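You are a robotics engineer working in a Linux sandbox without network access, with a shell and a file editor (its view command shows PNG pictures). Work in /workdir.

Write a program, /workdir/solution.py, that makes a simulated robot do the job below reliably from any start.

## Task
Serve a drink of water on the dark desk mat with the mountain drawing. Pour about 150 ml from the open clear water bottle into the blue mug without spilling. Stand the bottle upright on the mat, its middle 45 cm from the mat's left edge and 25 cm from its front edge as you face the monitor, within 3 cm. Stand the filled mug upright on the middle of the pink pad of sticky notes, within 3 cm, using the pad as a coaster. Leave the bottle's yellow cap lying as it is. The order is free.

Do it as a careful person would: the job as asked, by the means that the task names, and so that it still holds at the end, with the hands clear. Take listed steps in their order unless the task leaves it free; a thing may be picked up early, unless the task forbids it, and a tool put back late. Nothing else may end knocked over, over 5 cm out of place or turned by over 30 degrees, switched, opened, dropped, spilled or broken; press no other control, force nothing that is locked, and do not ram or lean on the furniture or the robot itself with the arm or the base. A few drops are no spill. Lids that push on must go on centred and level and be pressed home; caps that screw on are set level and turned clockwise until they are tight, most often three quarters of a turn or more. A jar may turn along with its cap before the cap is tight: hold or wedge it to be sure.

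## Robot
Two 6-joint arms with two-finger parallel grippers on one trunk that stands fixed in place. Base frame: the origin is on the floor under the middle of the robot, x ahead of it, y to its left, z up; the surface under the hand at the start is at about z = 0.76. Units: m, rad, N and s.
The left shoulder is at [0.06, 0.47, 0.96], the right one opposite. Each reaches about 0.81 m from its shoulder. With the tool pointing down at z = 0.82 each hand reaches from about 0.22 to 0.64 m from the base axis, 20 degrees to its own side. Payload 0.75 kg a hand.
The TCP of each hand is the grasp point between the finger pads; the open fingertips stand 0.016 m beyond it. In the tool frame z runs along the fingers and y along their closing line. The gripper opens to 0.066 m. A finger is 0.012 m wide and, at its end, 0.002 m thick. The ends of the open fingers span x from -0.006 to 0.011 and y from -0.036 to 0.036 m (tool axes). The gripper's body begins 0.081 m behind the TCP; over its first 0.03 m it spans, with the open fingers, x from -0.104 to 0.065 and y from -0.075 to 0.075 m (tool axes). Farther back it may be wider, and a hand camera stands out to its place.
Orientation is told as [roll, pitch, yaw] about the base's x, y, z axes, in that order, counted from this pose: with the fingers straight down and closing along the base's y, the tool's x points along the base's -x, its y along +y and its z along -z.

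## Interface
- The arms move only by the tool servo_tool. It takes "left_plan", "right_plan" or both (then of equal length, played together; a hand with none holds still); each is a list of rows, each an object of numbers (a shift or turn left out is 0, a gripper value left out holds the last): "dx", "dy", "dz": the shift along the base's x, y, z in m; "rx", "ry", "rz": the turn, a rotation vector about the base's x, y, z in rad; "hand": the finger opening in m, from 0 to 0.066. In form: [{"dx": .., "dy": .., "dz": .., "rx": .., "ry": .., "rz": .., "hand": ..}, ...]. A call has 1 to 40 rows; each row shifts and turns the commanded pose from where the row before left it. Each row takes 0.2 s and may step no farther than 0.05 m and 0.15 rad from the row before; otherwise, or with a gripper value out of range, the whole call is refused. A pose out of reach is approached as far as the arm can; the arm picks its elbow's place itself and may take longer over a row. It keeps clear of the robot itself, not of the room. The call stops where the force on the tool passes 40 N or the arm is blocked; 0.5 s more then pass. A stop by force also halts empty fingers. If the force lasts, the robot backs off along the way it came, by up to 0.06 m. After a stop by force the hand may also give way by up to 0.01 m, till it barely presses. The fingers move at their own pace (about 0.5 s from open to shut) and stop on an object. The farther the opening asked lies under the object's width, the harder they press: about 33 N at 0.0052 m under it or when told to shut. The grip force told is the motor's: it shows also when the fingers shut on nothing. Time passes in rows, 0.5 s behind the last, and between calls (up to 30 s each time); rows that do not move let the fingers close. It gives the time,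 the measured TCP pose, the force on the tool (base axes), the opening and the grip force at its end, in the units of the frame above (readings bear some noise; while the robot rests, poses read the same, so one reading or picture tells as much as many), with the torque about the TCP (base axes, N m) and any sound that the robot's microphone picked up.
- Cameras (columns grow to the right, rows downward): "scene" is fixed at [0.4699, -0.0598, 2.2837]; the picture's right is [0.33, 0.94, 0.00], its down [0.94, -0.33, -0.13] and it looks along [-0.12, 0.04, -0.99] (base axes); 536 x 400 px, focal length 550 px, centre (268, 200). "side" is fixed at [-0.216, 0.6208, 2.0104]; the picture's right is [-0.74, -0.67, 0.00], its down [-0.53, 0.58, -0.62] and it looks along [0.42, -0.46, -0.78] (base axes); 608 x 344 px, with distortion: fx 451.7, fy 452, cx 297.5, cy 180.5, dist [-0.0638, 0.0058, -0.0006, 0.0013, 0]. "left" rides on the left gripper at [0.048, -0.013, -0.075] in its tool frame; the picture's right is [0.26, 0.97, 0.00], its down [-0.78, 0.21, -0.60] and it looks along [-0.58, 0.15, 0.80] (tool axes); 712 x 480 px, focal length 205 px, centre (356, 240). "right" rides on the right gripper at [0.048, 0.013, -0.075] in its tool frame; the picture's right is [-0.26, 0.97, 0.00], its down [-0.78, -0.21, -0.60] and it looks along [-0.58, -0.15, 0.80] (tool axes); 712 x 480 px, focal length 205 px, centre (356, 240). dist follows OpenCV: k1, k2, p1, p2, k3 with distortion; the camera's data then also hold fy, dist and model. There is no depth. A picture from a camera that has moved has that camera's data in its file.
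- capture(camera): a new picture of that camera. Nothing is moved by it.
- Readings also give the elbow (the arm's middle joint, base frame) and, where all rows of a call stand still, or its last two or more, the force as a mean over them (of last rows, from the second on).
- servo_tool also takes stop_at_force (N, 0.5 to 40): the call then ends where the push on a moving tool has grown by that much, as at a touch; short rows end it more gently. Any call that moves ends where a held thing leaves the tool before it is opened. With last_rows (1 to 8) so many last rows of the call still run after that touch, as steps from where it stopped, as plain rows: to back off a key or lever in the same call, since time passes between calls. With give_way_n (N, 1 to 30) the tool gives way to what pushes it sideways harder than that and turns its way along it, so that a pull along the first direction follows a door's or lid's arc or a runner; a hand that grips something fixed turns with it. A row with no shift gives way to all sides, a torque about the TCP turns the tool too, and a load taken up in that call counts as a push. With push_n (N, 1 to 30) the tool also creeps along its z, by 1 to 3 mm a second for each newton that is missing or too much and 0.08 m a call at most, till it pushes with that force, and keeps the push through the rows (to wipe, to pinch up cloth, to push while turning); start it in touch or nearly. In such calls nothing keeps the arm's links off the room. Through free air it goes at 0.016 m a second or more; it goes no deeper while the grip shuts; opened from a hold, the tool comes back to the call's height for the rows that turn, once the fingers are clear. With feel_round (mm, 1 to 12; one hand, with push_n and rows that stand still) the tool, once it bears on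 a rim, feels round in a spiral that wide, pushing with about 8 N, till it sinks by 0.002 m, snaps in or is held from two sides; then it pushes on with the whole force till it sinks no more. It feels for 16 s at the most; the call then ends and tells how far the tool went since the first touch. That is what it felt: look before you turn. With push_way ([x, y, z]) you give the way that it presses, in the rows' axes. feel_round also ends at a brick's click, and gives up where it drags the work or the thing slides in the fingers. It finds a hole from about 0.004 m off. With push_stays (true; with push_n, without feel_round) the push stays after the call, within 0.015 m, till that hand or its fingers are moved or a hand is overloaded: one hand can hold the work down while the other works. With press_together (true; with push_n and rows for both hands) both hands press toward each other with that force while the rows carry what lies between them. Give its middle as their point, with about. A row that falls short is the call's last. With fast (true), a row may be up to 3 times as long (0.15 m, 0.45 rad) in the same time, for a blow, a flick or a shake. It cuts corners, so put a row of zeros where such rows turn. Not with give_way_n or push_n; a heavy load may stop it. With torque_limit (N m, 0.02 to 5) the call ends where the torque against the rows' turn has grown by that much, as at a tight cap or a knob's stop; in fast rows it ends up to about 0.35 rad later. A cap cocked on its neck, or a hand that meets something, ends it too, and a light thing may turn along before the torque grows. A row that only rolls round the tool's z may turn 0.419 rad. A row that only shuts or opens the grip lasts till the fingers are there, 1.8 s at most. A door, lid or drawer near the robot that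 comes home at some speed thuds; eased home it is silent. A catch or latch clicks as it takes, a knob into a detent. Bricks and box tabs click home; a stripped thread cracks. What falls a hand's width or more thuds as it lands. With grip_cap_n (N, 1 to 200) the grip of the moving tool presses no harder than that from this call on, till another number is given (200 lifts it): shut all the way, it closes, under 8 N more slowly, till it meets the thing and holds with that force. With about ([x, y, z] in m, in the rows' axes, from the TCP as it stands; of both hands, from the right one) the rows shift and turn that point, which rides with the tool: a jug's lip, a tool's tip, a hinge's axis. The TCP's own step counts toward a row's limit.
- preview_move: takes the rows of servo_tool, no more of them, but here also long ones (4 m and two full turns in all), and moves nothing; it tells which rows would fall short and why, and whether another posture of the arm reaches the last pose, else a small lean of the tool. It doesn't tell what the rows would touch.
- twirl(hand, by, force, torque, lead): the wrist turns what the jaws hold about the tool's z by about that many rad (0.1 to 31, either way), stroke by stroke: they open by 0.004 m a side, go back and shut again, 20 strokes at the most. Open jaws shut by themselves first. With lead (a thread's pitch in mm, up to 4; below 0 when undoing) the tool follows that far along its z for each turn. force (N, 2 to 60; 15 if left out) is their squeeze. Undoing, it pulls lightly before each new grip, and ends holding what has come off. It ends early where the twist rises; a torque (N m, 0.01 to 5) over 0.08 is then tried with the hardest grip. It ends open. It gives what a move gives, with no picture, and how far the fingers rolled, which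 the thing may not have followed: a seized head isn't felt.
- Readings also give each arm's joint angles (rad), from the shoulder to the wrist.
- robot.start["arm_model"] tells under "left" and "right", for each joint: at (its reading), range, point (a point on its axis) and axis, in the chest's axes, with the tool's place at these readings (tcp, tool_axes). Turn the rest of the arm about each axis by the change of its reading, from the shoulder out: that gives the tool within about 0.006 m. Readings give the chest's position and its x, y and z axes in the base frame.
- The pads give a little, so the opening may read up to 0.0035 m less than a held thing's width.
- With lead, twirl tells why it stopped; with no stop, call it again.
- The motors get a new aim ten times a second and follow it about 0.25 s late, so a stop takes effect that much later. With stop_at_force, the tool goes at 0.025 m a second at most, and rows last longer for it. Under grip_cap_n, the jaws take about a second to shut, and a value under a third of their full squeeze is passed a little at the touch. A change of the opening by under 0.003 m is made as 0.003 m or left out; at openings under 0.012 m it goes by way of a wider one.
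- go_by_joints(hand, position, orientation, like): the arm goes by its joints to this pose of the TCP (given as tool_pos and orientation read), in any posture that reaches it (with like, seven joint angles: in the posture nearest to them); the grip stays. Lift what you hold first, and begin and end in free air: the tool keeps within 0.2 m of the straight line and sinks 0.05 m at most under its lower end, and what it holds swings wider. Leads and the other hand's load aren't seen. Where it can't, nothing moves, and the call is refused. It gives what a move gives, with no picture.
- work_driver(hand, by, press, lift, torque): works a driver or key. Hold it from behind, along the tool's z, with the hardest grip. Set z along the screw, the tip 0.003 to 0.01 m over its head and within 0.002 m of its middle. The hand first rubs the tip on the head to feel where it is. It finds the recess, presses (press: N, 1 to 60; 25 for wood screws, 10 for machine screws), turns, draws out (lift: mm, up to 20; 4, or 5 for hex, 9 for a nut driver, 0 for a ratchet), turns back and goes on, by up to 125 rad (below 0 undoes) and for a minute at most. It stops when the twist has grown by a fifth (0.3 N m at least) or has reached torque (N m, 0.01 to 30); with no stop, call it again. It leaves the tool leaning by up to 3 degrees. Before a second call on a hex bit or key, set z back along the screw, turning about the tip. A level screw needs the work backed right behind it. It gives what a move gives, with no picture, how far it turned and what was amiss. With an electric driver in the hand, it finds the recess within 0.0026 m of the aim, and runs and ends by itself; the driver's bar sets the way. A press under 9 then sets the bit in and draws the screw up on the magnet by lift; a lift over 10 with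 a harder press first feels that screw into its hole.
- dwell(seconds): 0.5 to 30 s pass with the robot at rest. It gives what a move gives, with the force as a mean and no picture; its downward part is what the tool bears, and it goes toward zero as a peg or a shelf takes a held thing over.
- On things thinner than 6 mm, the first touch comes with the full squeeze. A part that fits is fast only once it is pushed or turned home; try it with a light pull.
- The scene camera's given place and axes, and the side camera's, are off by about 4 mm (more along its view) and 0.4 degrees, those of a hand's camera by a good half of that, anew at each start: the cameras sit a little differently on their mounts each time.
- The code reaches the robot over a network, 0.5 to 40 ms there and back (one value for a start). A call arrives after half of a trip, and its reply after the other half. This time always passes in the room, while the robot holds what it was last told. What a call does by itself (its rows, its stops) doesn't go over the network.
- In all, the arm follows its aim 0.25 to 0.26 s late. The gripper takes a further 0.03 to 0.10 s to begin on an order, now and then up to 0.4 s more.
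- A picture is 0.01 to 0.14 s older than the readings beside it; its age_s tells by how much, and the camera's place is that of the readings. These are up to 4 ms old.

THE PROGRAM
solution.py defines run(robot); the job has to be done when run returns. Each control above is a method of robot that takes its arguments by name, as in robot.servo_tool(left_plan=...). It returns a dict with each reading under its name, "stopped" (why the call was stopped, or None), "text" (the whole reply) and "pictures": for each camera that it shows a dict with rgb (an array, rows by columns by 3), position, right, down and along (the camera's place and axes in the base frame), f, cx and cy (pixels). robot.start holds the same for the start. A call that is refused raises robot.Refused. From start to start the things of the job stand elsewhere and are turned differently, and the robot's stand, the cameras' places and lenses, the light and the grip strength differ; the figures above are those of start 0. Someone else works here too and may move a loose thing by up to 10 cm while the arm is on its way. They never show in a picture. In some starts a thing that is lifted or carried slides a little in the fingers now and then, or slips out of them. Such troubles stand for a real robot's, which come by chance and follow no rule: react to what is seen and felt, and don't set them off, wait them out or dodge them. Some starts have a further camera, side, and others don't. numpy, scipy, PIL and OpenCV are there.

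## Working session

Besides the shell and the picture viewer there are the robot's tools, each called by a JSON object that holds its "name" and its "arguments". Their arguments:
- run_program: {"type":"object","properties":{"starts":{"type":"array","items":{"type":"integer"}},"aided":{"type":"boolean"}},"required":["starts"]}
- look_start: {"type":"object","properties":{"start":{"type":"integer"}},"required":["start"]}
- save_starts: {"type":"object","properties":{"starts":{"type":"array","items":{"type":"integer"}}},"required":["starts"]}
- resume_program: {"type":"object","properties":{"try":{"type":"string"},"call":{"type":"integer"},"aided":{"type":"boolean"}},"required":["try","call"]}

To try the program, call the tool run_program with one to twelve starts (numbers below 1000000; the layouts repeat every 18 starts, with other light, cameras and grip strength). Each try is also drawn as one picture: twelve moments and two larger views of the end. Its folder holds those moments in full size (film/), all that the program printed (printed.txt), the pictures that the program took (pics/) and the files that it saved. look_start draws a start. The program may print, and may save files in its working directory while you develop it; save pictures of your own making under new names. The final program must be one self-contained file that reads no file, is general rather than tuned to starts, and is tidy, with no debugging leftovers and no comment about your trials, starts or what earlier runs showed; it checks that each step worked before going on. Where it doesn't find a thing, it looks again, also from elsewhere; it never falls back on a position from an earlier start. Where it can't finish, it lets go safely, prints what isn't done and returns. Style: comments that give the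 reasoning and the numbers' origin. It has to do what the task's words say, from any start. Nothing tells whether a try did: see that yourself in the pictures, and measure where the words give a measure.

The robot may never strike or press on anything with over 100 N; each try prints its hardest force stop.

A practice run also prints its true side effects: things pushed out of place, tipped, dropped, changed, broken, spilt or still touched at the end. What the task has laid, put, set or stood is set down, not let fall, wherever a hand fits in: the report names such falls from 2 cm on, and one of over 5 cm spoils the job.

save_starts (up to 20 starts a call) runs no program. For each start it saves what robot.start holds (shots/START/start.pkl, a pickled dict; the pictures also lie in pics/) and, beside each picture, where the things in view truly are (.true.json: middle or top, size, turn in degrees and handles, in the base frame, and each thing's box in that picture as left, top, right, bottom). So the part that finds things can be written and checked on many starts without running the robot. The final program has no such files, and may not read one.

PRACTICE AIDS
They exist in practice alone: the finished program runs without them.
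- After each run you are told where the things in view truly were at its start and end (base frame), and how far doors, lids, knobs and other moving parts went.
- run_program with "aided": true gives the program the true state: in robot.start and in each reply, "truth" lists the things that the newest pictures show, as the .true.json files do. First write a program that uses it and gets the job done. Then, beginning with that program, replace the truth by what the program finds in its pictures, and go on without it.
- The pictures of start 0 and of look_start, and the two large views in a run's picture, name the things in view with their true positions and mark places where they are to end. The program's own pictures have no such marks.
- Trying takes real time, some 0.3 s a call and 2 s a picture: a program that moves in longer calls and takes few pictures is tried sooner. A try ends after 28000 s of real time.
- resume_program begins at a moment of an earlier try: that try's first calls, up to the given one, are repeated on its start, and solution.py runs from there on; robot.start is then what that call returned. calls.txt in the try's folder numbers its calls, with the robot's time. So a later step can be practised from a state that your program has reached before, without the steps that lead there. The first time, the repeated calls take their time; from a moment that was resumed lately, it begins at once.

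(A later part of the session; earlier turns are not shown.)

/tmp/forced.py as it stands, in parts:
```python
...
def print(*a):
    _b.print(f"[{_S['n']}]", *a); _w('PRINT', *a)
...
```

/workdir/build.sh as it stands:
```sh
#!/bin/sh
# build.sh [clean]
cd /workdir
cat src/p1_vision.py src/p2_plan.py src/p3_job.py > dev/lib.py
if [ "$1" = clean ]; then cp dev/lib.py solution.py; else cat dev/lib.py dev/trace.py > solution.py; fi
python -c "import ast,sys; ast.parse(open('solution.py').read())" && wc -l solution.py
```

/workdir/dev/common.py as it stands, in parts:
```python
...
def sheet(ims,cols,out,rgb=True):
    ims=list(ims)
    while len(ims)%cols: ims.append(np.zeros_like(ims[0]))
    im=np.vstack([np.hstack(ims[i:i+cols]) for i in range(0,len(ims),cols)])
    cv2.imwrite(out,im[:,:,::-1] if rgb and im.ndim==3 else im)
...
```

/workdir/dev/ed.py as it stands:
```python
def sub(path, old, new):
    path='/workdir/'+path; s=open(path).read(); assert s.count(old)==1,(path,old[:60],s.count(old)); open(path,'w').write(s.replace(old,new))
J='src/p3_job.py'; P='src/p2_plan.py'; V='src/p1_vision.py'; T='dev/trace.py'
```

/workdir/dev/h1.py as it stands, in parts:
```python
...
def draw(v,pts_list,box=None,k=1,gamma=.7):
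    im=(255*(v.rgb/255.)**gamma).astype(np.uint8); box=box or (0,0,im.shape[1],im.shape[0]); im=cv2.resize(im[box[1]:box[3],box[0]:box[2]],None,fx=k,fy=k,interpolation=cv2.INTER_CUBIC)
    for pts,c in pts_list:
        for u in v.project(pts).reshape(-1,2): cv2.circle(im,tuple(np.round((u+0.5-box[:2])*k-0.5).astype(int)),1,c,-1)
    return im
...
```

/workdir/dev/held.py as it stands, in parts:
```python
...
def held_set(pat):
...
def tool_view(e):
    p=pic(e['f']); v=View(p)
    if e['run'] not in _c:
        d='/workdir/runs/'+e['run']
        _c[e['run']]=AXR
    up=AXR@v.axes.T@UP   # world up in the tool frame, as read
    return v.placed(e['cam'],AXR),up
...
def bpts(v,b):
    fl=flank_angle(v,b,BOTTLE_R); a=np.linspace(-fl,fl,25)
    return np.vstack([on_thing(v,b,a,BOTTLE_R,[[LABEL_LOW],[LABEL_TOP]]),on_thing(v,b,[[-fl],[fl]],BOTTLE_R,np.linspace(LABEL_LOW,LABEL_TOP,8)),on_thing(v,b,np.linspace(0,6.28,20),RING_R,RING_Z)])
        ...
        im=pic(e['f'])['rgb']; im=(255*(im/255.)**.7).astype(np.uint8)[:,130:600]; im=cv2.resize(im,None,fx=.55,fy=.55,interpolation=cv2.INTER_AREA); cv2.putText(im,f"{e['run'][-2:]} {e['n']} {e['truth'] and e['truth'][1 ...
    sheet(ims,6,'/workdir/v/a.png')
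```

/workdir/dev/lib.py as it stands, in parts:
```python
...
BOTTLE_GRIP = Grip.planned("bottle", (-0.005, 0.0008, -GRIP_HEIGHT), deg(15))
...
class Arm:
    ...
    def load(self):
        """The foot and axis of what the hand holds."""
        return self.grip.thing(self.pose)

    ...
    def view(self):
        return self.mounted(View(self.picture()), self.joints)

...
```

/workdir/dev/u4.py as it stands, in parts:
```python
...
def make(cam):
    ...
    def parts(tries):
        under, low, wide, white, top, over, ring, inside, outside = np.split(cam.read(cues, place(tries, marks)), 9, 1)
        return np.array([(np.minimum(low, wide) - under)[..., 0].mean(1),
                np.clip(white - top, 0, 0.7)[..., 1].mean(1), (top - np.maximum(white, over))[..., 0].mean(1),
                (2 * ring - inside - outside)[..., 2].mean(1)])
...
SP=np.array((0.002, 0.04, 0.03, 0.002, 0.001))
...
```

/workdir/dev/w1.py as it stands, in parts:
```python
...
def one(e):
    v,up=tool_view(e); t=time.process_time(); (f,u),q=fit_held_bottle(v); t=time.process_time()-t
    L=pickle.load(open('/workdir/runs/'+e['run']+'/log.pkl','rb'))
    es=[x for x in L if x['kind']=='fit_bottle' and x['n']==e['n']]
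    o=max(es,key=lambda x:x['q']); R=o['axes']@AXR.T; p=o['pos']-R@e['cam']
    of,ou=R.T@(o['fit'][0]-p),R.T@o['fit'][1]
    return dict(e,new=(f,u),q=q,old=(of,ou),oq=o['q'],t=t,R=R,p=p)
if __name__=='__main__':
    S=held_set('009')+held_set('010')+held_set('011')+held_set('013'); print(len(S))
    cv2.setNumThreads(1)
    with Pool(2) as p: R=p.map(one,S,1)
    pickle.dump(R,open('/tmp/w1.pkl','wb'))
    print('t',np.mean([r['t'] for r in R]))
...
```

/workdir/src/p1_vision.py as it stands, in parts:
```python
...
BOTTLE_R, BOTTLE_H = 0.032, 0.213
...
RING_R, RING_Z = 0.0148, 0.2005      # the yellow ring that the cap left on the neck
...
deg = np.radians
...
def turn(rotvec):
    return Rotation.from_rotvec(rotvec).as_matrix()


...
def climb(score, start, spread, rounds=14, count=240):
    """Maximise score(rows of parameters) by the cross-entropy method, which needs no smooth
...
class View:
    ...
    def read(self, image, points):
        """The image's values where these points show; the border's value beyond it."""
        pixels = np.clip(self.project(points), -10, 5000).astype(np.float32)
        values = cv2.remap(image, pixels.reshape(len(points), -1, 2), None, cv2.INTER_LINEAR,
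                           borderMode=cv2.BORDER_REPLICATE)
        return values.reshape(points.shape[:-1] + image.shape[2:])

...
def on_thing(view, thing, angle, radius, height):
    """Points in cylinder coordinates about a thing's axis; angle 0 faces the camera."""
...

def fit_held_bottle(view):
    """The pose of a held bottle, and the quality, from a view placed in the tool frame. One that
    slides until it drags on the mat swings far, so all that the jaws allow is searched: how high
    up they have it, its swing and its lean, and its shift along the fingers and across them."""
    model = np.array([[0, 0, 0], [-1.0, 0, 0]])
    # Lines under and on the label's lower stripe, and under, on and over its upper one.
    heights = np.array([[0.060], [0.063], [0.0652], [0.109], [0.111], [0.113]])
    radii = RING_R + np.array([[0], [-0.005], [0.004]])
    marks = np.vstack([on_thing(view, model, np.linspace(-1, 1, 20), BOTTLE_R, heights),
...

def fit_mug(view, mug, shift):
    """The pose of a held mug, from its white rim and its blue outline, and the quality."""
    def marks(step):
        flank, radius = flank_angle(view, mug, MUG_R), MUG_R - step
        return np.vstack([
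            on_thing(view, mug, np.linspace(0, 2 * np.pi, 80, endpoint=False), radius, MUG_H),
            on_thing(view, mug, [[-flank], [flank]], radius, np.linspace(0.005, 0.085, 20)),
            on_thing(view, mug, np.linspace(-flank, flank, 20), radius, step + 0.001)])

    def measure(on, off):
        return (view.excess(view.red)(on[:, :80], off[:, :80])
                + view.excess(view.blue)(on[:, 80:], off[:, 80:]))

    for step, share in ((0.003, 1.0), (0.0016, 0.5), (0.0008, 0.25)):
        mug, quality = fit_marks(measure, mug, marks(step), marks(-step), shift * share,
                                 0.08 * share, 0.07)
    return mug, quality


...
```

```bash
cd /workdir/dev; sed -i "s/+held_set('010')//" w1.py; time python w1.py
```

```text
162
t 1.323272467919753
q low [(0.61, 'tart1033', 203), (1.2, 'tart1030', 88), (1.27, '_start45', 81), (1.33, 'tart1028', 90), (1.35, '_start44', 76), (1.36, 'tart1022', 79), (1.36, 'tart1023', 94), (1.37, '_start48', 123), (1.38, '_start48', 47), (1.4, '_start48', 126), (1.4, 'tart1025', 123), (1.42, '_start26', 79)]
foot diff [-1.2 -0.5  1.9] [5.5 1.1 4.1] [35.1  5.8 25.5]
lip diff [-0.4  0.2 -0.4] [7.1 1.3 2.3] [49.4 11.3 16.1]
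013_start1033 119 [35.1 -4.3 21.8] [ 49.4   7.3 -16.1] 2.46 1.36 ([442.0, -77.0, 872.0], 10)
013_start1033 122 [32.2 -4.9 23.3] [ 48.2  11.3 -10.5] 2.09 1.29 ([420.0, -86.0, 859.0], 44)
013_start1033 197 [30.2 -2.1 25.5] [ 49.    8.2 -11.3] 2.41 1.43 ([428.0, -88.0, 872.0], 11)
009_start48 123 [-15.9  -5.8  14.3] [ -4.7   4.5 -10.7] 1.37 1.8 ([451.0, 19.0, 909.0], 4)
011_start1022 79 [-8.2  1.7 11.6] [  1.3  -0.2 -14.2] 1.36 1.71 ([460.0, -79.0, 903.0], 45)
009_start45 81 [-7.1  0.9 15.8] [-1.7 -0.4 -0.6] 1.27 1.57 ([442.0, -33.0, 894.0], 45)
009_start26 79 [-10.5   0.2   7.3] [-8.9 -0.4  2. ] 1.42 1.55 ([416.0, -25.0, 895.0], 2)
009_start26 82 [-10.2  -1.3   7.2] [-8.4 -0.5  1. ] 1.43 1.42 ([392.0, -16.0, 888.0], 45)
011_start1023 94 [-10.2  -2.1   6.9] [-8.1 -0.9  0.4] 1.36 1.51 ([434.0, -33.0, 894.0], 44)
009_start44 76 [-9.6 -0.8  7.2] [-7.6 -0.6  0.8] 1.35 1.43 ([383.0, -15.0, 890.0], 45)
old 137 dz -1.0 5.7 dtilt -0.4 1.1
new 137 dz -0.4 2.5 dtilt -0.2 0.9
real	1m51.098s
user	3m37.772s
sys	0m0.876s
```

```bash
cd /workdir/dev; cat > w2.py <<'EOF'
from held import *
R=pickle.load(open('/tmp/w1.pkl','rb')); R.sort(key=lambda r:r['q'])
ims=[]
for r in R[:32]:
    f,u=r['new']; of,ou=r['old']
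    print(r['run'],r['n'],'q %.2f old %.2f'%(r['q'],r['oq']),'h %.1f old %.1f'%(-1000*f@u,-1000*of@ou),'swing %.1f old %.1f'%(np.degrees(np.arcsin(-u[2])),np.degrees(np.arcsin(-ou[2]))),'depth %.1f old %.1f'%(1000*(f-(f@u)*u)[2],1000*(of-(of@ou)*ou)[2]),r['truth'])
for r in R[1:13]:
    v,_=tool_view(r); im=draw(v,[(bpts(v,r['old']),(255,0,0)),(bpts(v,r['new']),(0,255,255))],(130,0,600,480)); cv2.putText(im,f"{r['run'][-4:]} {r['n']} {r['q']:.2f}",(5,20),0,.6,(255,255,0),2); ims.append(im)
sheet(ims,4,'/workdir/v/a.png')
EOF
python w2.py
```

```text
013_start1033 203 q 0.61 old 0.40 h 121.5 old 110.7 swing -2.8 old 21.9 depth -8.4 old 0.2 ([453.0, 14.0, 861.0], 41)
011_start1030 88 q 1.20 old 1.31 h 89.2 old 89.0 swing 15.9 old 16.1 depth -5.5 old -5.3 ([445.0, 49.0, 883.0], 44)
009_start45 81 q 1.27 old 1.57 h 86.1 old 87.9 swing 20.3 old 15.6 depth 4.7 old -4.9 ([442.0, -33.0, 894.0], 45)
013_start1028 90 q 1.33 old 1.29 h 88.4 old 88.7 swing 16.0 old 15.9 depth -5.8 old -6.0 ([462.0, -29.0, 901.0], 45)
009_start44 76 q 1.35 old 1.43 h 81.2 old 88.4 swing 17.5 old 15.7 depth 1.7 old -5.0 ([383.0, -15.0, 890.0], 45)
011_start1022 79 q 1.36 old 1.71 h 85.1 old 89.1 swing 23.9 old 16.5 depth -0.7 old -3.1 ([460.0, -79.0, 903.0], 45)
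011_start1023 94 q 1.36 old 1.51 h 83.3 old 91.1 swing 19.0 old 17.2 depth -3.0 old -9.7 ([434.0, -33.0, 894.0], 44)
009_start48 123 q 1.37 old 1.80 h 81.9 old 92.0 swing 27.8 old 20.4 depth -5.5 old -13.7 ([451.0, 19.0, 909.0], 4)
009_start48 47 q 1.38 old 1.62 h 88.3 old 89.1 swing 15.4 old 14.6 depth -4.5 old -5.1 ([435.0, 113.0, 899.0], 42)
011_start1025 123 q 1.40 old 1.43 h 90.9 old 91.5 swing 15.5 old 15.5 depth -6.8 old -7.0 ([362.0, -64.0, 905.0], 43)
009_start48 126 q 1.40 old 1.92 h 86.1 old 92.1 swing 21.4 old 20.5 depth -8.7 old -13.8 ([456.0, -53.0, 909.0], 2)
009_start26 79 q 1.42 old 1.55 h 79.7 old 87.7 swing 17.3 old 15.8 depth 1.7 old -5.8 ([416.0, -25.0, 895.0], 2)
009_start26 82 q 1.43 old 1.42 h 80.2 old 88.1 swing 16.8 old 15.1 depth 0.9 old -6.0 ([392.0, -16.0, 888.0], 45)
009_start46 121 q 1.46 old 1.50 h 88.9 old 89.5 swing 17.1 old 16.4 depth -6.9 old -7.4 ([428.0, 42.0, 882.0], 43)
013_start1028 172 q 1.47 old 1.31 h 87.9 old 88.4 swing 16.4 old 16.2 depth -5.2 old -2.5 ([513.0, -2.0, 896.0], 1)
009_start41 72 q 1.49 old 1.45 h 88.8 old 89.0 swing 16.2 old 16.1 depth -4.6 old -4.7 ([374.0, -163.0, 900.0], 45)
009_start43 72 q 1.53 old 1.49 h 88.4 old 88.7 swing 17.0 old 16.9 depth -4.4 old -4.6 ([403.0, -67.0, 906.0], 45)
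011_start1021 79 q 1.53 old 1.40 h 89.5 old 90.3 swing 16.1 old 15.6 depth -3.4 old -4.4 ([388.0, -174.0, 900.0], 45)
011_start1020 32 q 1.54 old 1.42 h 88.5 old 89.0 swing 15.3 old 15.1 depth -5.9 old -6.6 ([304.0, -159.0, 897.0], 1)
009_start42 75 q 1.56 old 1.45 h 89.3 old 89.8 swing 15.0 old 14.8 depth -3.6 old -4.3 ([369.0, -142.0, 902.0], 47)
013_start1028 167 q 1.56 old 1.58 h 88.0 old 88.5 swing 16.4 old 16.2 depth -5.3 old -5.6 ([479.0, -40.0, 901.0], 2)
009_start48 32 q 1.57 old 1.55 h 88.2 old 89.1 swing 15.3 old 14.9 depth -4.5 old -5.2 ([301.0, -158.0, 895.0], 1)
013_start1037 211 q 1.59 old 1.39 h 88.9 old 88.8 swing 16.7 old 16.6 depth -5.4 old -5.3 ([468.0, 37.0, 897.0], 2)
011_start1020 40 q 1.59 old 1.34 h 88.3 old 88.8 swing 15.4 old 15.2 depth -5.8 old -6.2 ([411.0, 7.0, 894.0], 1)
009_start14 86 q 1.59 old 1.52 h 82.4 old 88.7 swing 19.2 old 17.2 depth 0.8 old -4.7 ([456.0, -64.0, 903.0], 44)
013_start1035 79 q 1.60 old 1.48 h 89.9 old 88.5 swing 13.9 old 17.7 depth -4.0 old 3.7 ([370.0, -229.0, 900.0], 44)
009_start48 40 q 1.60 old 1.47 h 88.2 old 88.9 swing 15.4 old 15.1 depth -4.5 old -5.0 ([404.0, 10.0, 894.0], 1)
009_start45 75 q 1.60 old 1.44 h 87.8 old 88.0 swing 15.6 old 15.6 depth -4.9 old -5.0 ([436.0, -107.0, 895.0], 0)
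009_start48 118 q 1.60 old 2.01 h 91.5 old 92.0 swing 20.3 old 20.4 depth -12.8 old -13.7 ([445.0, 92.0, 902.0], 6)
011_start1023 91 q 1.60 old 1.38 h 88.9 old 89.7 swing 15.7 old 14.9 depth -4.4 old -5.9 ([457.0, -39.0, 901.0], 1)
011_start1030 85 q 1.61 old 1.42 h 89.3 old 89.4 swing 15.9 old 15.7 depth -5.7 old -6.0 ([477.0, 45.0, 909.0], 1)
009_start48 37 q 1.62 old 1.47 h 88.3 old 88.9 swing 15.3 old 15.0 depth -4.5 old -5.0 ([353.0, -76.0, 896.0], 1)
```

View /workdir/v/a.png

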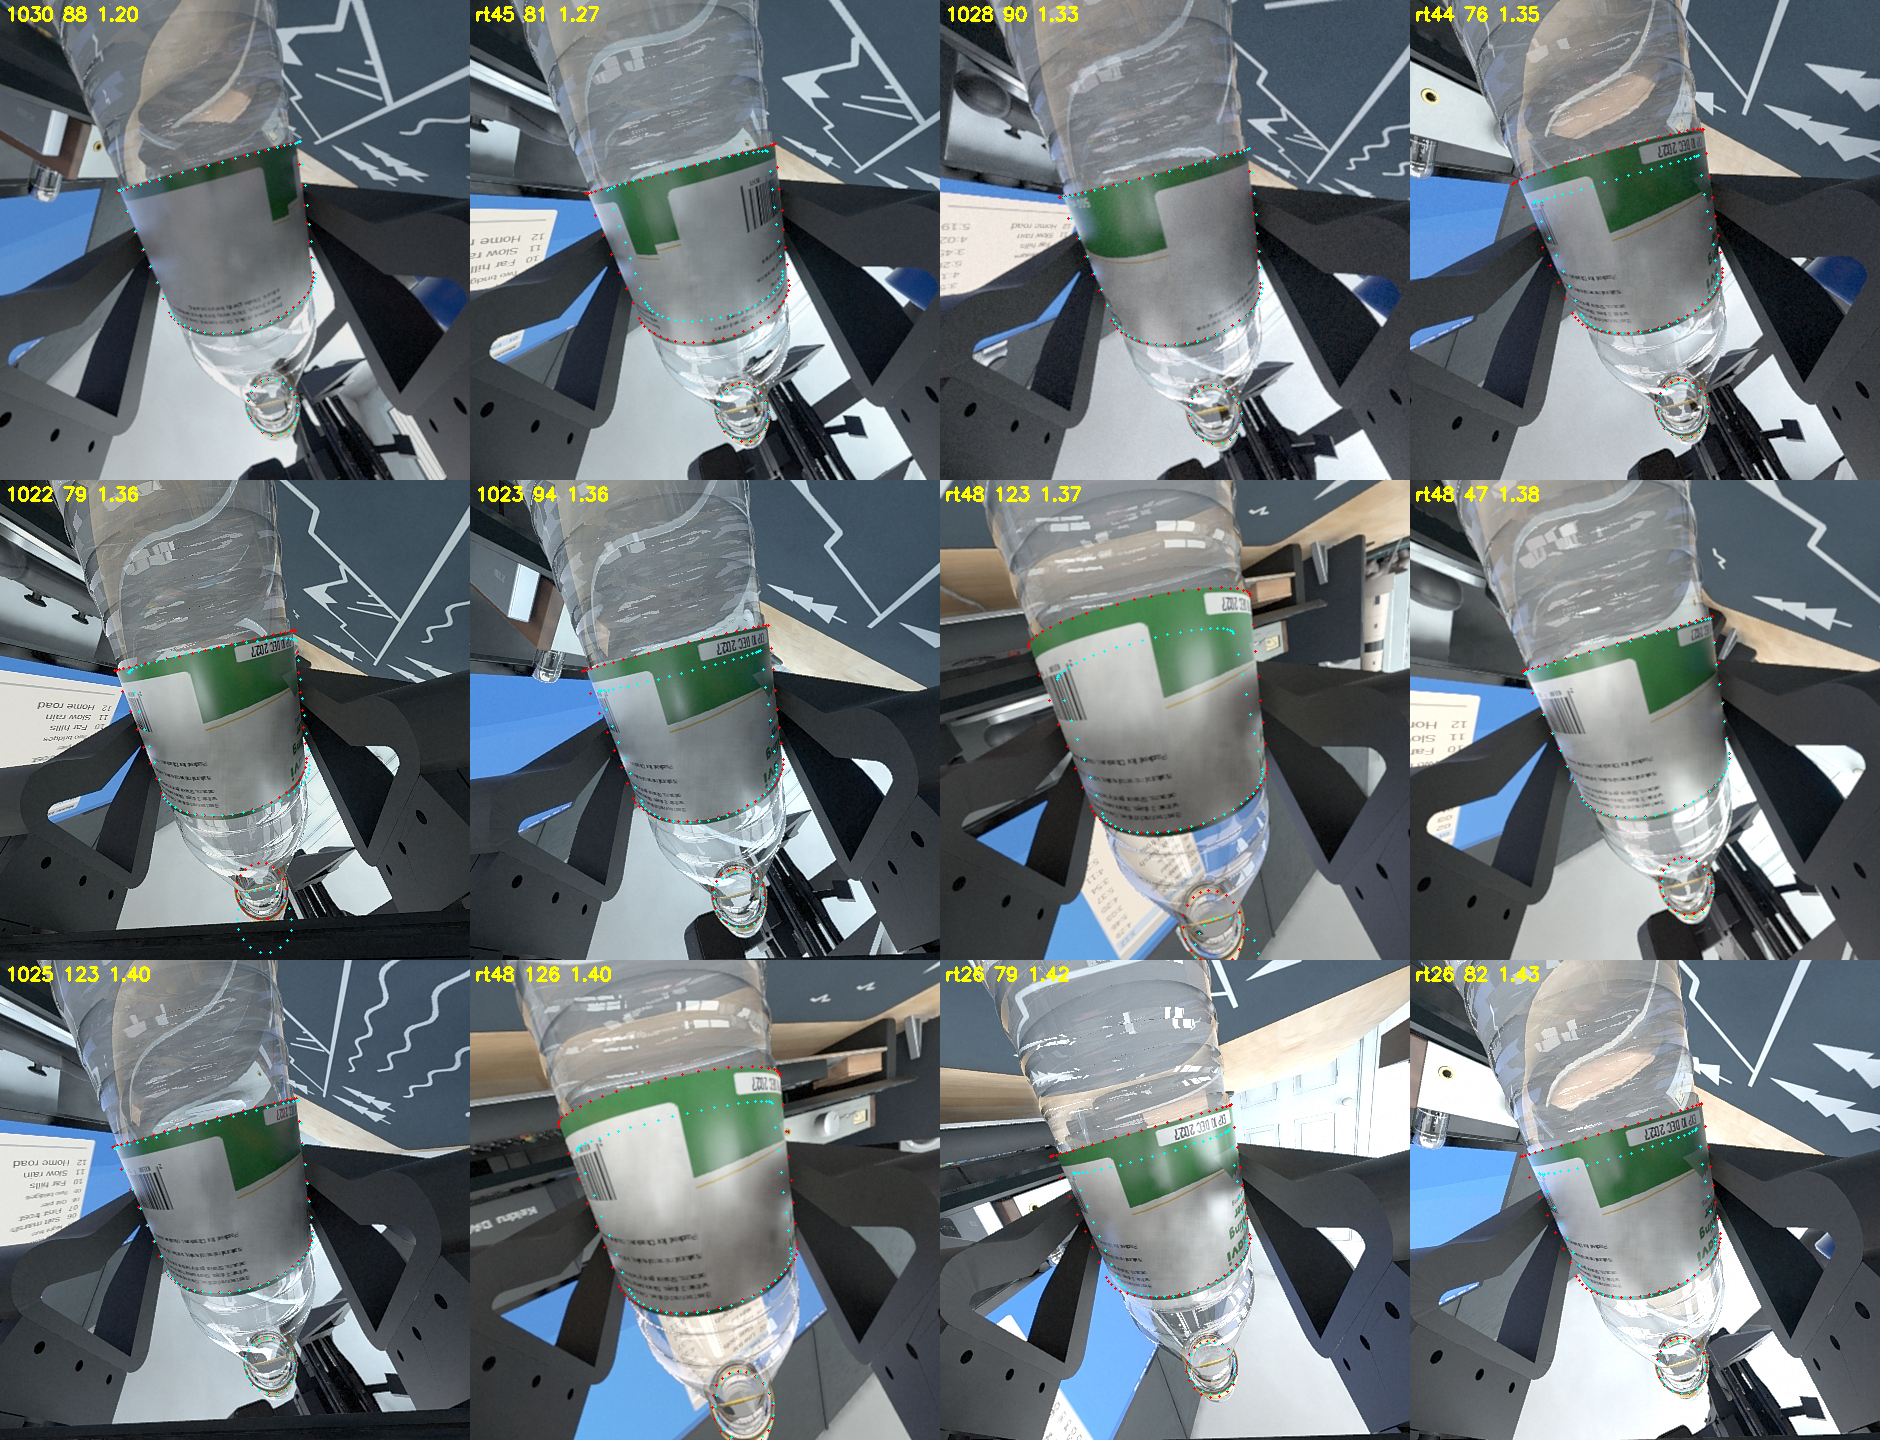

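```bash
cd /workdir/dev; cat > w3.py <<'EOF'
from held import *
from u4 import make,SP
from multiprocessing import Pool
def params(b):
    f,u=b; swing=np.arcsin(-u[2]); lean=np.arctan2(-u[1],-u[0]); h=f[0]/-u[0]; p=f+h*u
    return np.array([h,swing,lean,p[2],p[1]])
def one(r):
    v,_=tool_view(r); place,parts,score=make(v)
    x,q=climb(score,params(r['old']),SP*0.5,16,300)
    nom=np.array([0.089,deg(15.5),0,-0.005,0]); x2,q2=climb(score,nom,SP,16,300)
    return r,x,q,x2,q2,parts(x[None])[:,0],parts(params(r['new'])[None])[:,0]
if __name__=='__main__':
    R=pickle.load(open('/tmp/w1.pkl','rb')); cv2.setNumThreads(1)
    with Pool(2) as p: O=p.map(one,R,1)
    for r,x,q,x2,q2,pa,pb in O:
        d=np.linalg.norm(r['new'][0]-r['old'][0])
        if d>0.004: print(r['run'][-8:],r['n'],'d %.0f new %.2f fromold %.2f nominal %.2f'%(d*1000,r['q'],q,q2),(x*[1000,57,57,1000,1000]).round(1),(100*pa).round(),(100*pb).round(),'oq %.2f'%r['oq'])
EOF
time python w3.py
```

```text
_start14 83 d 9 new 1.90 fromold 1.83 nominal 1.83 [87.4 18.2 -1.3 -3.1  0.5] [48. 46. 42. 48.] [49. 49. 47. 47.] oq 1.72
_start14 86 d 11 new 1.59 fromold 1.53 nominal 1.53 [87.5 17.7 -1.  -3.1  0.6] [35. 44. 39. 35.] [40. 46. 39. 36.] oq 1.52
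_start14 161 d 9 new 1.89 fromold 1.89 nominal 1.89 [88.  18.1 -1.3 -3.5  0.4] [52. 43. 40. 53.] [49. 48. 43. 51.] oq 1.78
_start26 79 d 13 new 1.42 fromold 1.72 nominal 1.72 [88.7 15.8 -0.9 -5.4  0.7] [54. 37. 31. 51.] [24. 41. 35. 44.] oq 1.55
_start26 82 d 13 new 1.43 fromold 1.31 nominal 1.31 [88.6 15.5 -0.6 -5.3  0.8] [28. 31. 26. 46.] [39. 33. 27. 46.] oq 1.42
_start34 39 d 9 new 1.78 fromold 1.73 nominal 1.73 [88.9 16.2 -0.6 -4.8 -0.2] [48. 39. 28. 59.] [48. 41. 34. 55.] oq 1.63
_start34 42 d 6 new 1.72 fromold 1.66 nominal 1.66 [88.7 16.3 -0.7 -4.6 -0.3] [53. 35. 22. 56.] [50. 40. 30. 53.] oq 1.72
_start34 45 d 9 new 1.75 fromold 1.58 nominal 1.59 [89.2 16.4 -0.3 -5.1  0.5] [36. 38. 22. 64.] [53. 36. 25. 61.] oq 1.61
_start34 124 d 10 new 1.82 fromold 1.77 nominal 1.77 [88.9 16.3 -0.4 -4.8 -0.3] [53. 39. 31. 54.] [51. 45. 32. 54.] oq 1.64
_start34 130 d 9 new 1.91 fromold 1.87 nominal 1.87 [88.6 16.5 -0.6 -4.6 -0.3] [52. 41. 27. 67.] [52. 43. 33. 63.] oq 1.64
_start44 76 d 12 new 1.35 fromold 1.32 nominal 1.32 [89.  16.  -0.6 -4.6  0.6] [33. 32. 25. 42.] [35. 35. 28. 39.] oq 1.43
_start45 81 d 17 new 1.27 fromold 1.48 nominal 1.48 [89.  15.6  0.2 -5.2 -1. ] [64. 25. 16. 43.] [87.  8. -0. 38.] oq 1.57
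_start48 123 d 22 new 1.37 fromold 1.99 nominal 1.31 [ 96.7  20.4   1.1 -14.9   1.1] [69. 47. 49. 43.] [-1. 49. 60. 29.] oq 1.80
_start48 126 d 9 new 1.40 fromold 1.97 nominal 1.40 [ 96.6  20.6   1.2 -14.9   1.2] [69. 46. 39. 51.] [21. 41. 46. 35.] oq 1.92
tart1020 47 d 11 new 1.75 fromold 2.17 nominal 1.75 [103.1  19.2  -1.2 -11.9   0.4] [60. 60. 69. 32.] [19. 59. 65. 33.] oq 1.78
tart1022 79 d 14 new 1.36 fromold 1.72 nominal 1.72 [89.3 16.6  2.1 -2.7 -3.3] [46. 46. 44. 42.] [54. 35. 29. 19.] oq 1.71
tart1023 94 d 13 new 1.36 fromold 1.36 nominal 1.36 [ 93.5  17.7   1.1 -10.1  -0.6] [38. 32. 26. 43.] [36. 36. 28. 40.] oq 1.51
tart1023 167 d 11 new 2.02 fromold 2.24 nominal 1.58 [ 97.   21.9   1.6 -13.4  -1.2] [56. 60. 65. 49.] [38. 58. 70. 38.] oq 1.92
tart1023 173 d 11 new 2.05 fromold 2.56 nominal 1.62 [ 97.   21.9   1.5 -13.3  -1.2] [60. 63. 68. 70.] [35. 58. 62. 52.] oq 2.14
tart1024 37 d 10 new 1.96 fromold 1.94 nominal 1.94 [89.6 16.1 -0.6 -6.3 -0.7] [47. 46. 40. 61.] [47. 48. 45. 56.] oq 1.70
tart1024 40 d 10 new 1.94 fromold 1.93 nominal 1.93 [89.3 16.2 -0.6 -6.1 -0.7] [51. 46. 38. 59.] [49. 48. 42. 57.] oq 1.70
tart1024 43 d 10 new 1.69 fromold 1.66 nominal 1.66 [89.4 16.4 -0.5 -6.2 -0.5] [39. 38. 26. 64.] [49. 36. 29. 57.] oq 1.62
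tart1024 116 d 11 new 1.79 fromold 1.77 nominal 1.77 [88.9 16.2 -0.3 -5.9 -0.9] [50. 45. 31. 52.] [47. 47. 35. 51.] oq 1.65
tart1024 122 d 11 new 1.90 fromold 1.85 nominal 1.85 [89.5 16.4 -0.5 -6.3 -0.6] [52. 42. 28. 64.] [53. 43. 37. 58.] oq 1.68
tart1033 113 d 5 new 1.93 fromold 1.93 nominal 1.93 [90.9 16.2 -0.1 -5.1 -0.9] [86. 39. 17. 52.] [86. 39. 17. 52.] oq 1.45
tart1033 119 d 42 new 2.46 fromold 0.54 nominal 0.42 [93.5 15.7  3.5 10.6 -0. ] [12.  9. -1. 47.] [16. 70. 94. 66.] oq 1.36
tart1033 122 d 40 new 2.09 fromold 0.38 nominal 0.34 [94.1 21.5  5.  10.4 -1.9] [12.  6.  0. 34.] [ 7. 69. 81. 52.] oq 1.29
tart1033 197 d 40 new 2.41 fromold 0.61 nominal 0.41 [93.7 24.   4.2 12.5 -2.1] [29.  2. -1. 49.] [ 6. 69. 92. 75.] oq 1.43
tart1033 203 d 64 new 0.61 fromold -0.23 nominal 0.26 [112.4  24.1   3.1  -2.    8.7] [ 1. 10. -1.  0.] [13. 32.  7. 11.] oq 0.40
tart1035 79 d 14 new 1.60 fromold 1.33 nominal 1.60 [85.7 18.8 -0.1  6.4  0.4] [90. 12. -1. 39.] [62. 35. 24. 39.] oq 1.48
real	0m10.622s
user	0m20.482s
sys	0m0.151s
```

```bash
cd /workdir; cat > /tmp/e2.py <<'EOF'
import sys; sys.path.insert(0,'/workdir/dev')
from ed import *
s=open('/workdir/'+V).read()
a=s.index('def fit_held_bottle'); b=s.index('def fit_mug(')
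new='''def fit_held_bottle(view, bottle):
    """The pose of a held bottle, and the quality; the view and its last known pose are in the
    tool frame. A bottle that slides until it drags on the mat swings far, so all that the jaws
    allow is searched: the grip's height on it, its swing, its lean, its depth and its side."""
    model = np.array([[0, 0, 0], [-1.0, 0, 0]])
    # Lines under and on the label's lower stripe, and under, on and over its upper one.
    heights = np.array([0.054, 0.057, 0.060, 0.063, 0.0652, 0.109, 0.111, 0.113])[:, None]
    radii = RING_R + np.array([0, -0.005, 0.004])[:, None]
    marks = np.vstack([on_thing(view, model, np.linspace(-1, 1, 20), BOTTLE_R, heights),
                       on_thing(view, model, deg(np.arange(0, 360, 18)), radii, RING_Z)])
    cues = cv2.merge([view.green, view.red, view.yellow])

    def placed(points, tries):
        height, swing, lean, depth, side = tries.T[:, :, None]
        turned = (turn(lean * [0, 0, 1]) @ turn(swing * [0, -1, 0])).transpose(0, 2, 1)
        shift = depth * [0, 0, 1] + side * [0, 1, 0]
        return (points - height[:, None] * model[1]) @ turned + shift[:, None]

    def score(tries):
        lines = np.split(view.read(cues, placed(marks, tries)), 11, 1)
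        *under, low, wide, white, top, over, ring, inside, outside = lines
        green = np.minimum(low, wide) - np.max(under, 0) + top - np.maximum(white, over)
        red, yellow = np.clip(white - top, 0, 0.7), 2 * ring - inside - outside
        off_pads = ((tries[:, 3] + 0.005) / 0.005) ** 2 + (tries[:, 4] / 0.0015) ** 2
        return (green[..., 0] + red[..., 1] + yellow[..., 2]).mean(1) - 0.01 * off_pads

    # The stripes are narrow, so it takes many tries to land on them.
    tries = np.random.default_rng(0).uniform((0.08, deg(-15), -0.15, -0.016, -0.002),
                                             (0.16, deg(45), 0.15, 0.002, 0.002), (80000, 5))
    scores = np.concatenate([score(batch) for batch in np.split(tries, 80)])
    foot, axis = bottle
    height = -foot[0] / axis[0]
    known = height, np.arcsin(-axis[2]), np.arcsin(-axis[1]), *(foot + height * axis)[:0:-1]
    best, quality = max((climb(score, start, (0.002, 0.04, 0.03, 0.002, 0.001), 16, 300)
                         for start in (known, *tries[np.argsort(-scores)[:12]])), key=itemgetter(1))
    foot, above = placed(model, best[None])[0]
    return (foot, above - foot), quality


'''
open('/workdir/'+V,'w').write(s[:a]+new+s[b:])
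EOF
python /tmp/e2.py && ./build.sh; cd dev; sed -i 's/fit_held_bottle(v)/fit_held_bottle(v,(BOTTLE_GRIP.foot,BOTTLE_GRIP.axis))/' w1.py; time python w1.py; python w2.py
```

```text
1877 solution.py
162
t 1.8258811051604935
q low [(0.55, 'tart1033', 203), (1.2, 'tart1030', 88), (1.31, '_start26', 82), (1.32, '_start44', 76), (1.34, 'tart1028', 90), (1.37, 'tart1023', 94), (1.38, '_start48', 47), (1.4, 'tart1025', 123), (1.47, '_start46', 121), (1.47, 'tart1028', 172), (1.48, '_start45', 81), (1.49, '_start41', 72)]
foot diff [-0.3 -0.4  1.2] [4.7 1.  3.3] [35.1  4.9 24.6]
lip diff [ 0.2  0.2 -0.3] [6.8 1.3 1.8] [49.5 11.3 16.1]
013_start1033 119 [35.1 -4.4 21.9] [ 49.5   7.3 -16.1] 2.42 1.36 ([442.0, -77.0, 872.0], 10)
013_start1033 122 [32.2 -4.9 23.3] [ 48.3  11.3 -10.5] 2.08 1.29 ([420.0, -86.0, 859.0], 44)
013_start1033 197 [30.5 -1.4 24.6] [ 48.7   7.9 -11.2] 2.41 1.43 ([428.0, -88.0, 872.0], 11)
013_start1035 79 [  5.2  -2.3 -13. ] [1.4 0.3 0.6] 1.59 1.48 ([370.0, -229.0, 900.0], 44)
011_start1024 122 [-7.1 -1.6  5. ] [-5.8 -0.5  0.7] 1.87 1.68 ([459.0, -200.0, 913.0], 3)
009_start34 39 [-7.  -0.7  4.7] [-5.8 -0.5  0.7] 1.76 1.63 ([448.0, -197.0, 900.0], 1)
009_start34 130 [-6.9 -1.9  4.6] [-5.7 -0.1  0.7] 1.89 1.64 ([461.0, -198.0, 913.0], 3)
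009_start34 42 [-4.8 -1.2  1.1] [-6.1  0.5  5.2] 1.7 1.72 ([484.0, -101.0, 905.0], 2)
013_start1033 113 [-1.6 -3.9  2.8] [-0.8  0.2 -0. ] 1.9 1.45 ([463.0, -77.0, 888.0], 1)
013_start1028 172 [ 0.2  0.9 -2.5] [ 0.5  1.7 -3.3] 1.47 1.31 ([513.0, -2.0, 896.0], 1)
old 137 dz -1.0 5.7 dtilt -0.4 1.1
new 137 dz -0.8 2.5 dtilt -0.3 0.7
013_start1033 203 q 0.55 old 0.40 h 121.0 old 110.7 swing -4.0 old 21.9 depth -7.4 old 0.2 ([453.0, 14.0, 861.0], 41)
011_start1030 88 q 1.20 old 1.31 h 89.2 old 89.0 swing 15.9 old 16.1 depth -5.5 old -5.3 ([445.0, 49.0, 883.0], 44)
009_start26 82 q 1.31 old 1.42 h 87.2 old 88.1 swing 15.6 old 15.1 depth -5.0 old -6.0 ([392.0, -16.0, 888.0], 45)
009_start44 76 q 1.32 old 1.43 h 87.7 old 88.4 swing 16.1 old 15.7 depth -4.2 old -5.0 ([383.0, -15.0, 890.0], 45)
013_start1028 90 q 1.34 old 1.29 h 88.4 old 88.7 swing 16.0 old 15.9 depth -5.8 old -6.0 ([462.0, -29.0, 901.0], 45)
011_start1023 94 q 1.37 old 1.51 h 90.4 old 91.1 swing 17.8 old 17.2 depth -9.2 old -9.7 ([434.0, -33.0, 894.0], 44)
009_start48 47 q 1.38 old 1.62 h 88.3 old 89.1 swing 15.4 old 14.6 depth -4.5 old -5.1 ([435.0, 113.0, 899.0], 42)
011_start1025 123 q 1.40 old 1.43 h 91.0 old 91.5 swing 15.5 old 15.5 depth -6.8 old -7.0 ([362.0, -64.0, 905.0], 43)
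009_start46 121 q 1.47 old 1.50 h 89.1 old 89.5 swing 17.0 old 16.4 depth -7.1 old -7.4 ([428.0, 42.0, 882.0], 43)
013_start1028 172 q 1.47 old 1.31 h 87.9 old 88.4 swing 16.4 old 16.2 depth -5.2 old -2.5 ([513.0, -2.0, 896.0], 1)
009_start45 81 q 1.48 old 1.57 h 87.6 old 87.9 swing 15.7 old 15.6 depth -4.8 old -4.9 ([442.0, -33.0, 894.0], 45)
009_start41 72 q 1.49 old 1.45 h 88.8 old 89.0 swing 16.1 old 16.1 depth -4.5 old -4.7 ([374.0, -163.0, 900.0], 45)
009_start14 86 q 1.53 old 1.52 h 86.6 old 88.7 swing 17.7 old 17.2 depth -2.8 old -4.7 ([456.0, -64.0, 903.0], 44)
011_start1021 79 q 1.53 old 1.40 h 89.5 old 90.3 swing 16.1 old 15.6 depth -3.4 old -4.4 ([388.0, -174.0, 900.0], 45)
009_start43 72 q 1.53 old 1.49 h 88.5 old 88.7 swing 17.0 old 16.9 depth -4.4 old -4.6 ([403.0, -67.0, 906.0], 45)
011_start1020 32 q 1.54 old 1.42 h 88.5 old 89.0 swing 15.3 old 15.1 depth -5.9 old -6.6 ([304.0, -159.0, 897.0], 1)
009_start42 75 q 1.56 old 1.45 h 89.3 old 89.8 swing 15.0 old 14.8 depth -3.6 old -4.3 ([369.0, -142.0, 902.0], 47)
009_start48 32 q 1.56 old 1.55 h 88.2 old 89.1 swing 15.3 old 14.9 depth -4.4 old -5.2 ([301.0, -158.0, 895.0], 1)
013_start1028 167 q 1.56 old 1.58 h 88.0 old 88.5 swing 16.4 old 16.2 depth -5.3 old -5.6 ([479.0, -40.0, 901.0], 2)
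009_start45 75 q 1.58 old 1.44 h 87.8 old 88.0 swing 15.6 old 15.6 depth -4.9 old -5.0 ([436.0, -107.0, 895.0], 0)
013_start1037 211 q 1.58 old 1.39 h 88.7 old 88.8 swing 16.8 old 16.6 depth -5.2 old -5.3 ([468.0, 37.0, 897.0], 2)
009_start34 45 q 1.59 old 1.61 h 86.8 old 89.1 swing 16.7 old 16.1 depth -3.8 old -5.8 ([476.0, -77.0, 898.0], 43)
011_start1020 40 q 1.59 old 1.34 h 88.3 old 88.8 swing 15.4 old 15.2 depth -5.8 old -6.2 ([411.0, 7.0, 894.0], 1)
013_start1035 79 q 1.59 old 1.48 h 89.9 old 88.5 swing 13.9 old 17.7 depth -4.0 old 3.7 ([370.0, -229.0, 900.0], 44)
009_start48 40 q 1.60 old 1.47 h 88.2 old 88.9 swing 15.4 old 15.1 depth -4.5 old -5.0 ([404.0, 10.0, 894.0], 1)
011_start1023 91 q 1.60 old 1.38 h 88.8 old 89.7 swing 15.7 old 14.9 depth -4.4 old -5.9 ([457.0, -39.0, 901.0], 1)
011_start1030 85 q 1.60 old 1.42 h 89.3 old 89.4 swing 15.9 old 15.7 depth -5.7 old -6.0 ([477.0, 45.0, 909.0], 1)
009_start48 37 q 1.61 old 1.47 h 88.3 old 88.9 swing 15.3 old 15.0 depth -4.5 old -5.0 ([353.0, -76.0, 896.0], 1)
011_start1020 37 q 1.64 old 1.32 h 88.7 old 88.9 swing 15.2 old 15.1 depth -6.2 old -6.3 ([359.0, -76.0, 895.0], 1)
009_start44 70 q 1.64 old 1.53 h 87.6 old 88.3 swing 16.1 old 15.7 depth -4.2 old -4.9 ([409.0, -134.0, 892.0], 2)
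011_start1030 167 q 1.64 old 1.35 h 89.0 old 89.3 swing 16.1 old 15.9 depth -5.5 old -5.9 ([473.0, 45.0, 897.0], 3)
009_start45 70 q 1.64 old 1.46 h 87.8 old 88.2 swing 15.6 old 15.4 depth -5.0 old -5.3 ([408.0, -167.0, 894.0], 1)
real	2m32.953s
user	4m26.030s
sys	0m34.662s
```

```bash
cd /workdir/dev; cat > w4.py <<'EOF'
from held import *
from multiprocessing import Pool
def one(e):
    v,up=tool_view(e); (f,u),q=fit_held_bottle(v,(BOTTLE_GRIP.foot,BOTTLE_GRIP.axis))
    return e,f,u,q,up
if __name__=='__main__':
    S=held_set('014'); cv2.setNumThreads(1)
    with Pool(2) as p: R=p.map(one,S,1)
    last=None
    for e,f,u,q,up in R:
        if e['run']!=last: print('\n',e['run'][-4:],end=': '); last=e['run']
        print('[%s q%.1f h%.0f sw%.0f t%.0f]'%(e['truth'] and e['truth'][1],q,-1000*f@u,np.degrees(np.arcsin(-u[2])),np.degrees(np.arccos(np.clip(u@up,-1,1)))),end=' ')
EOF
time python w4.py
```

```text
 1044: [0 q1.7 h89 sw16 t3] [0 q2.4 h102 sw16 t3] [0 q2.1 h140 sw15 t3] [0 q2.4 h113 sw15 t3] [1 q2.4 h113 sw16 t2] [43 q2.6 h113 sw17 t42] [3 q2.6 h113 sw18 t6] [4 q2.6 h113 sw18 t6] [5 q2.7 h113 sw19 t8] [10 q2.9 h113 sw23 t12] [17 q2.7 h110 sw28 t20] [24 q2.3 h105 sw33 t27] 
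 1045: [0 q1.7 h89 sw16 t6] [1 q2.2 h99 sw16 t7] [0 q2.2 h144 sw16 t7] [0 q2.0 h129 sw16 t7] [0 q2.0 h129 sw16 t7] [44 q1.7 h129 sw16 t36] [4 q2.0 h128 sw11 t9] [7 q2.0 h128 sw8 t11] [12 q1.9 h128 sw4 t16] 
 1046: [0 q2.3 h90 sw16 t1] [0 q2.8 h110 sw15 t0] [0 q2.4 h142 sw16 t1] [1 q2.5 h133 sw17 t1] 
 1047: [1 q2.0 h89 sw16 t3] [0 q2.7 h109 sw16 t4] [1 q2.6 h137 sw18 t3] [0 q2.5 h112 sw15 t4] [2 q1.7 h146 sw23 t5] [42 q1.5 h147 sw24 t40] 
 1048: [0 q2.2 h89 sw15 t2] [0 q2.8 h107 sw16 t3] [0 q2.4 h144 sw16 t2] [0 q2.2 h120 sw15 t2] [1 q2.2 h120 sw15 t2] [44 q2.1 h115 sw18 t47] [5 q2.3 h116 sw22 t9] [12 q2.0 h120 sw25 t13] [19 q2.3 h117 sw31 t20] [26 q2.5 h116 sw34 t25] [35 q1.9 h119 sw38 t28] [41 q1.4 h124 sw41 t28] 
 1049: [0 q2.0 h89 sw16 t2] [1 q2.6 h101 sw16 t2] [0 q2.5 h136 sw18 t4] [0 q2.5 h113 sw16 t3] [1 q2.9 h113 sw16 t3] [45 q2.9 h113 sw16 t47] [7 q2.7 h113 sw9 t6] [15 q2.2 h113 sw0 t14] [21 q1.5 h113 sw-5 t21] [26 q1.3 h96 sw5 t13] [32 q1.3 h83 sw5 t17] [38 q1.1 h97 sw40 t27] 
 1050: [0 q2.0 h89 sw15 t2] [0 q2.9 h102 sw16 t1] [0 q2.5 h141 sw17 t1] [0 q2.6 h119 sw15 t1] [1 q2.7 h119 sw16 t2] [44 q2.6 h119 sw16 t45] [6 q2.7 h118 sw20 t7] [15 q2.7 h117 sw29 t15] [22 q2.6 h116 sw35 t22] [29 q2.7 h123 sw36 t23] [38 q1.6 h129 sw38 t24] [42 q1.5 h131 sw40 t25] 
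 1051: [1 q1.7 h88 sw16 t1] [1 q2.6 h108 sw17 t2] [1 q2.4 h139 sw18 t3] [0 q2.3 h123 sw16 t2] [3 q2.2 h124 sw20 t4] [43 q2.2 h124 sw20 t46] [4 q2.1 h125 sw11 t4] 
real	0m56.345s
user	1m40.449s
sys	0m10.826s
```

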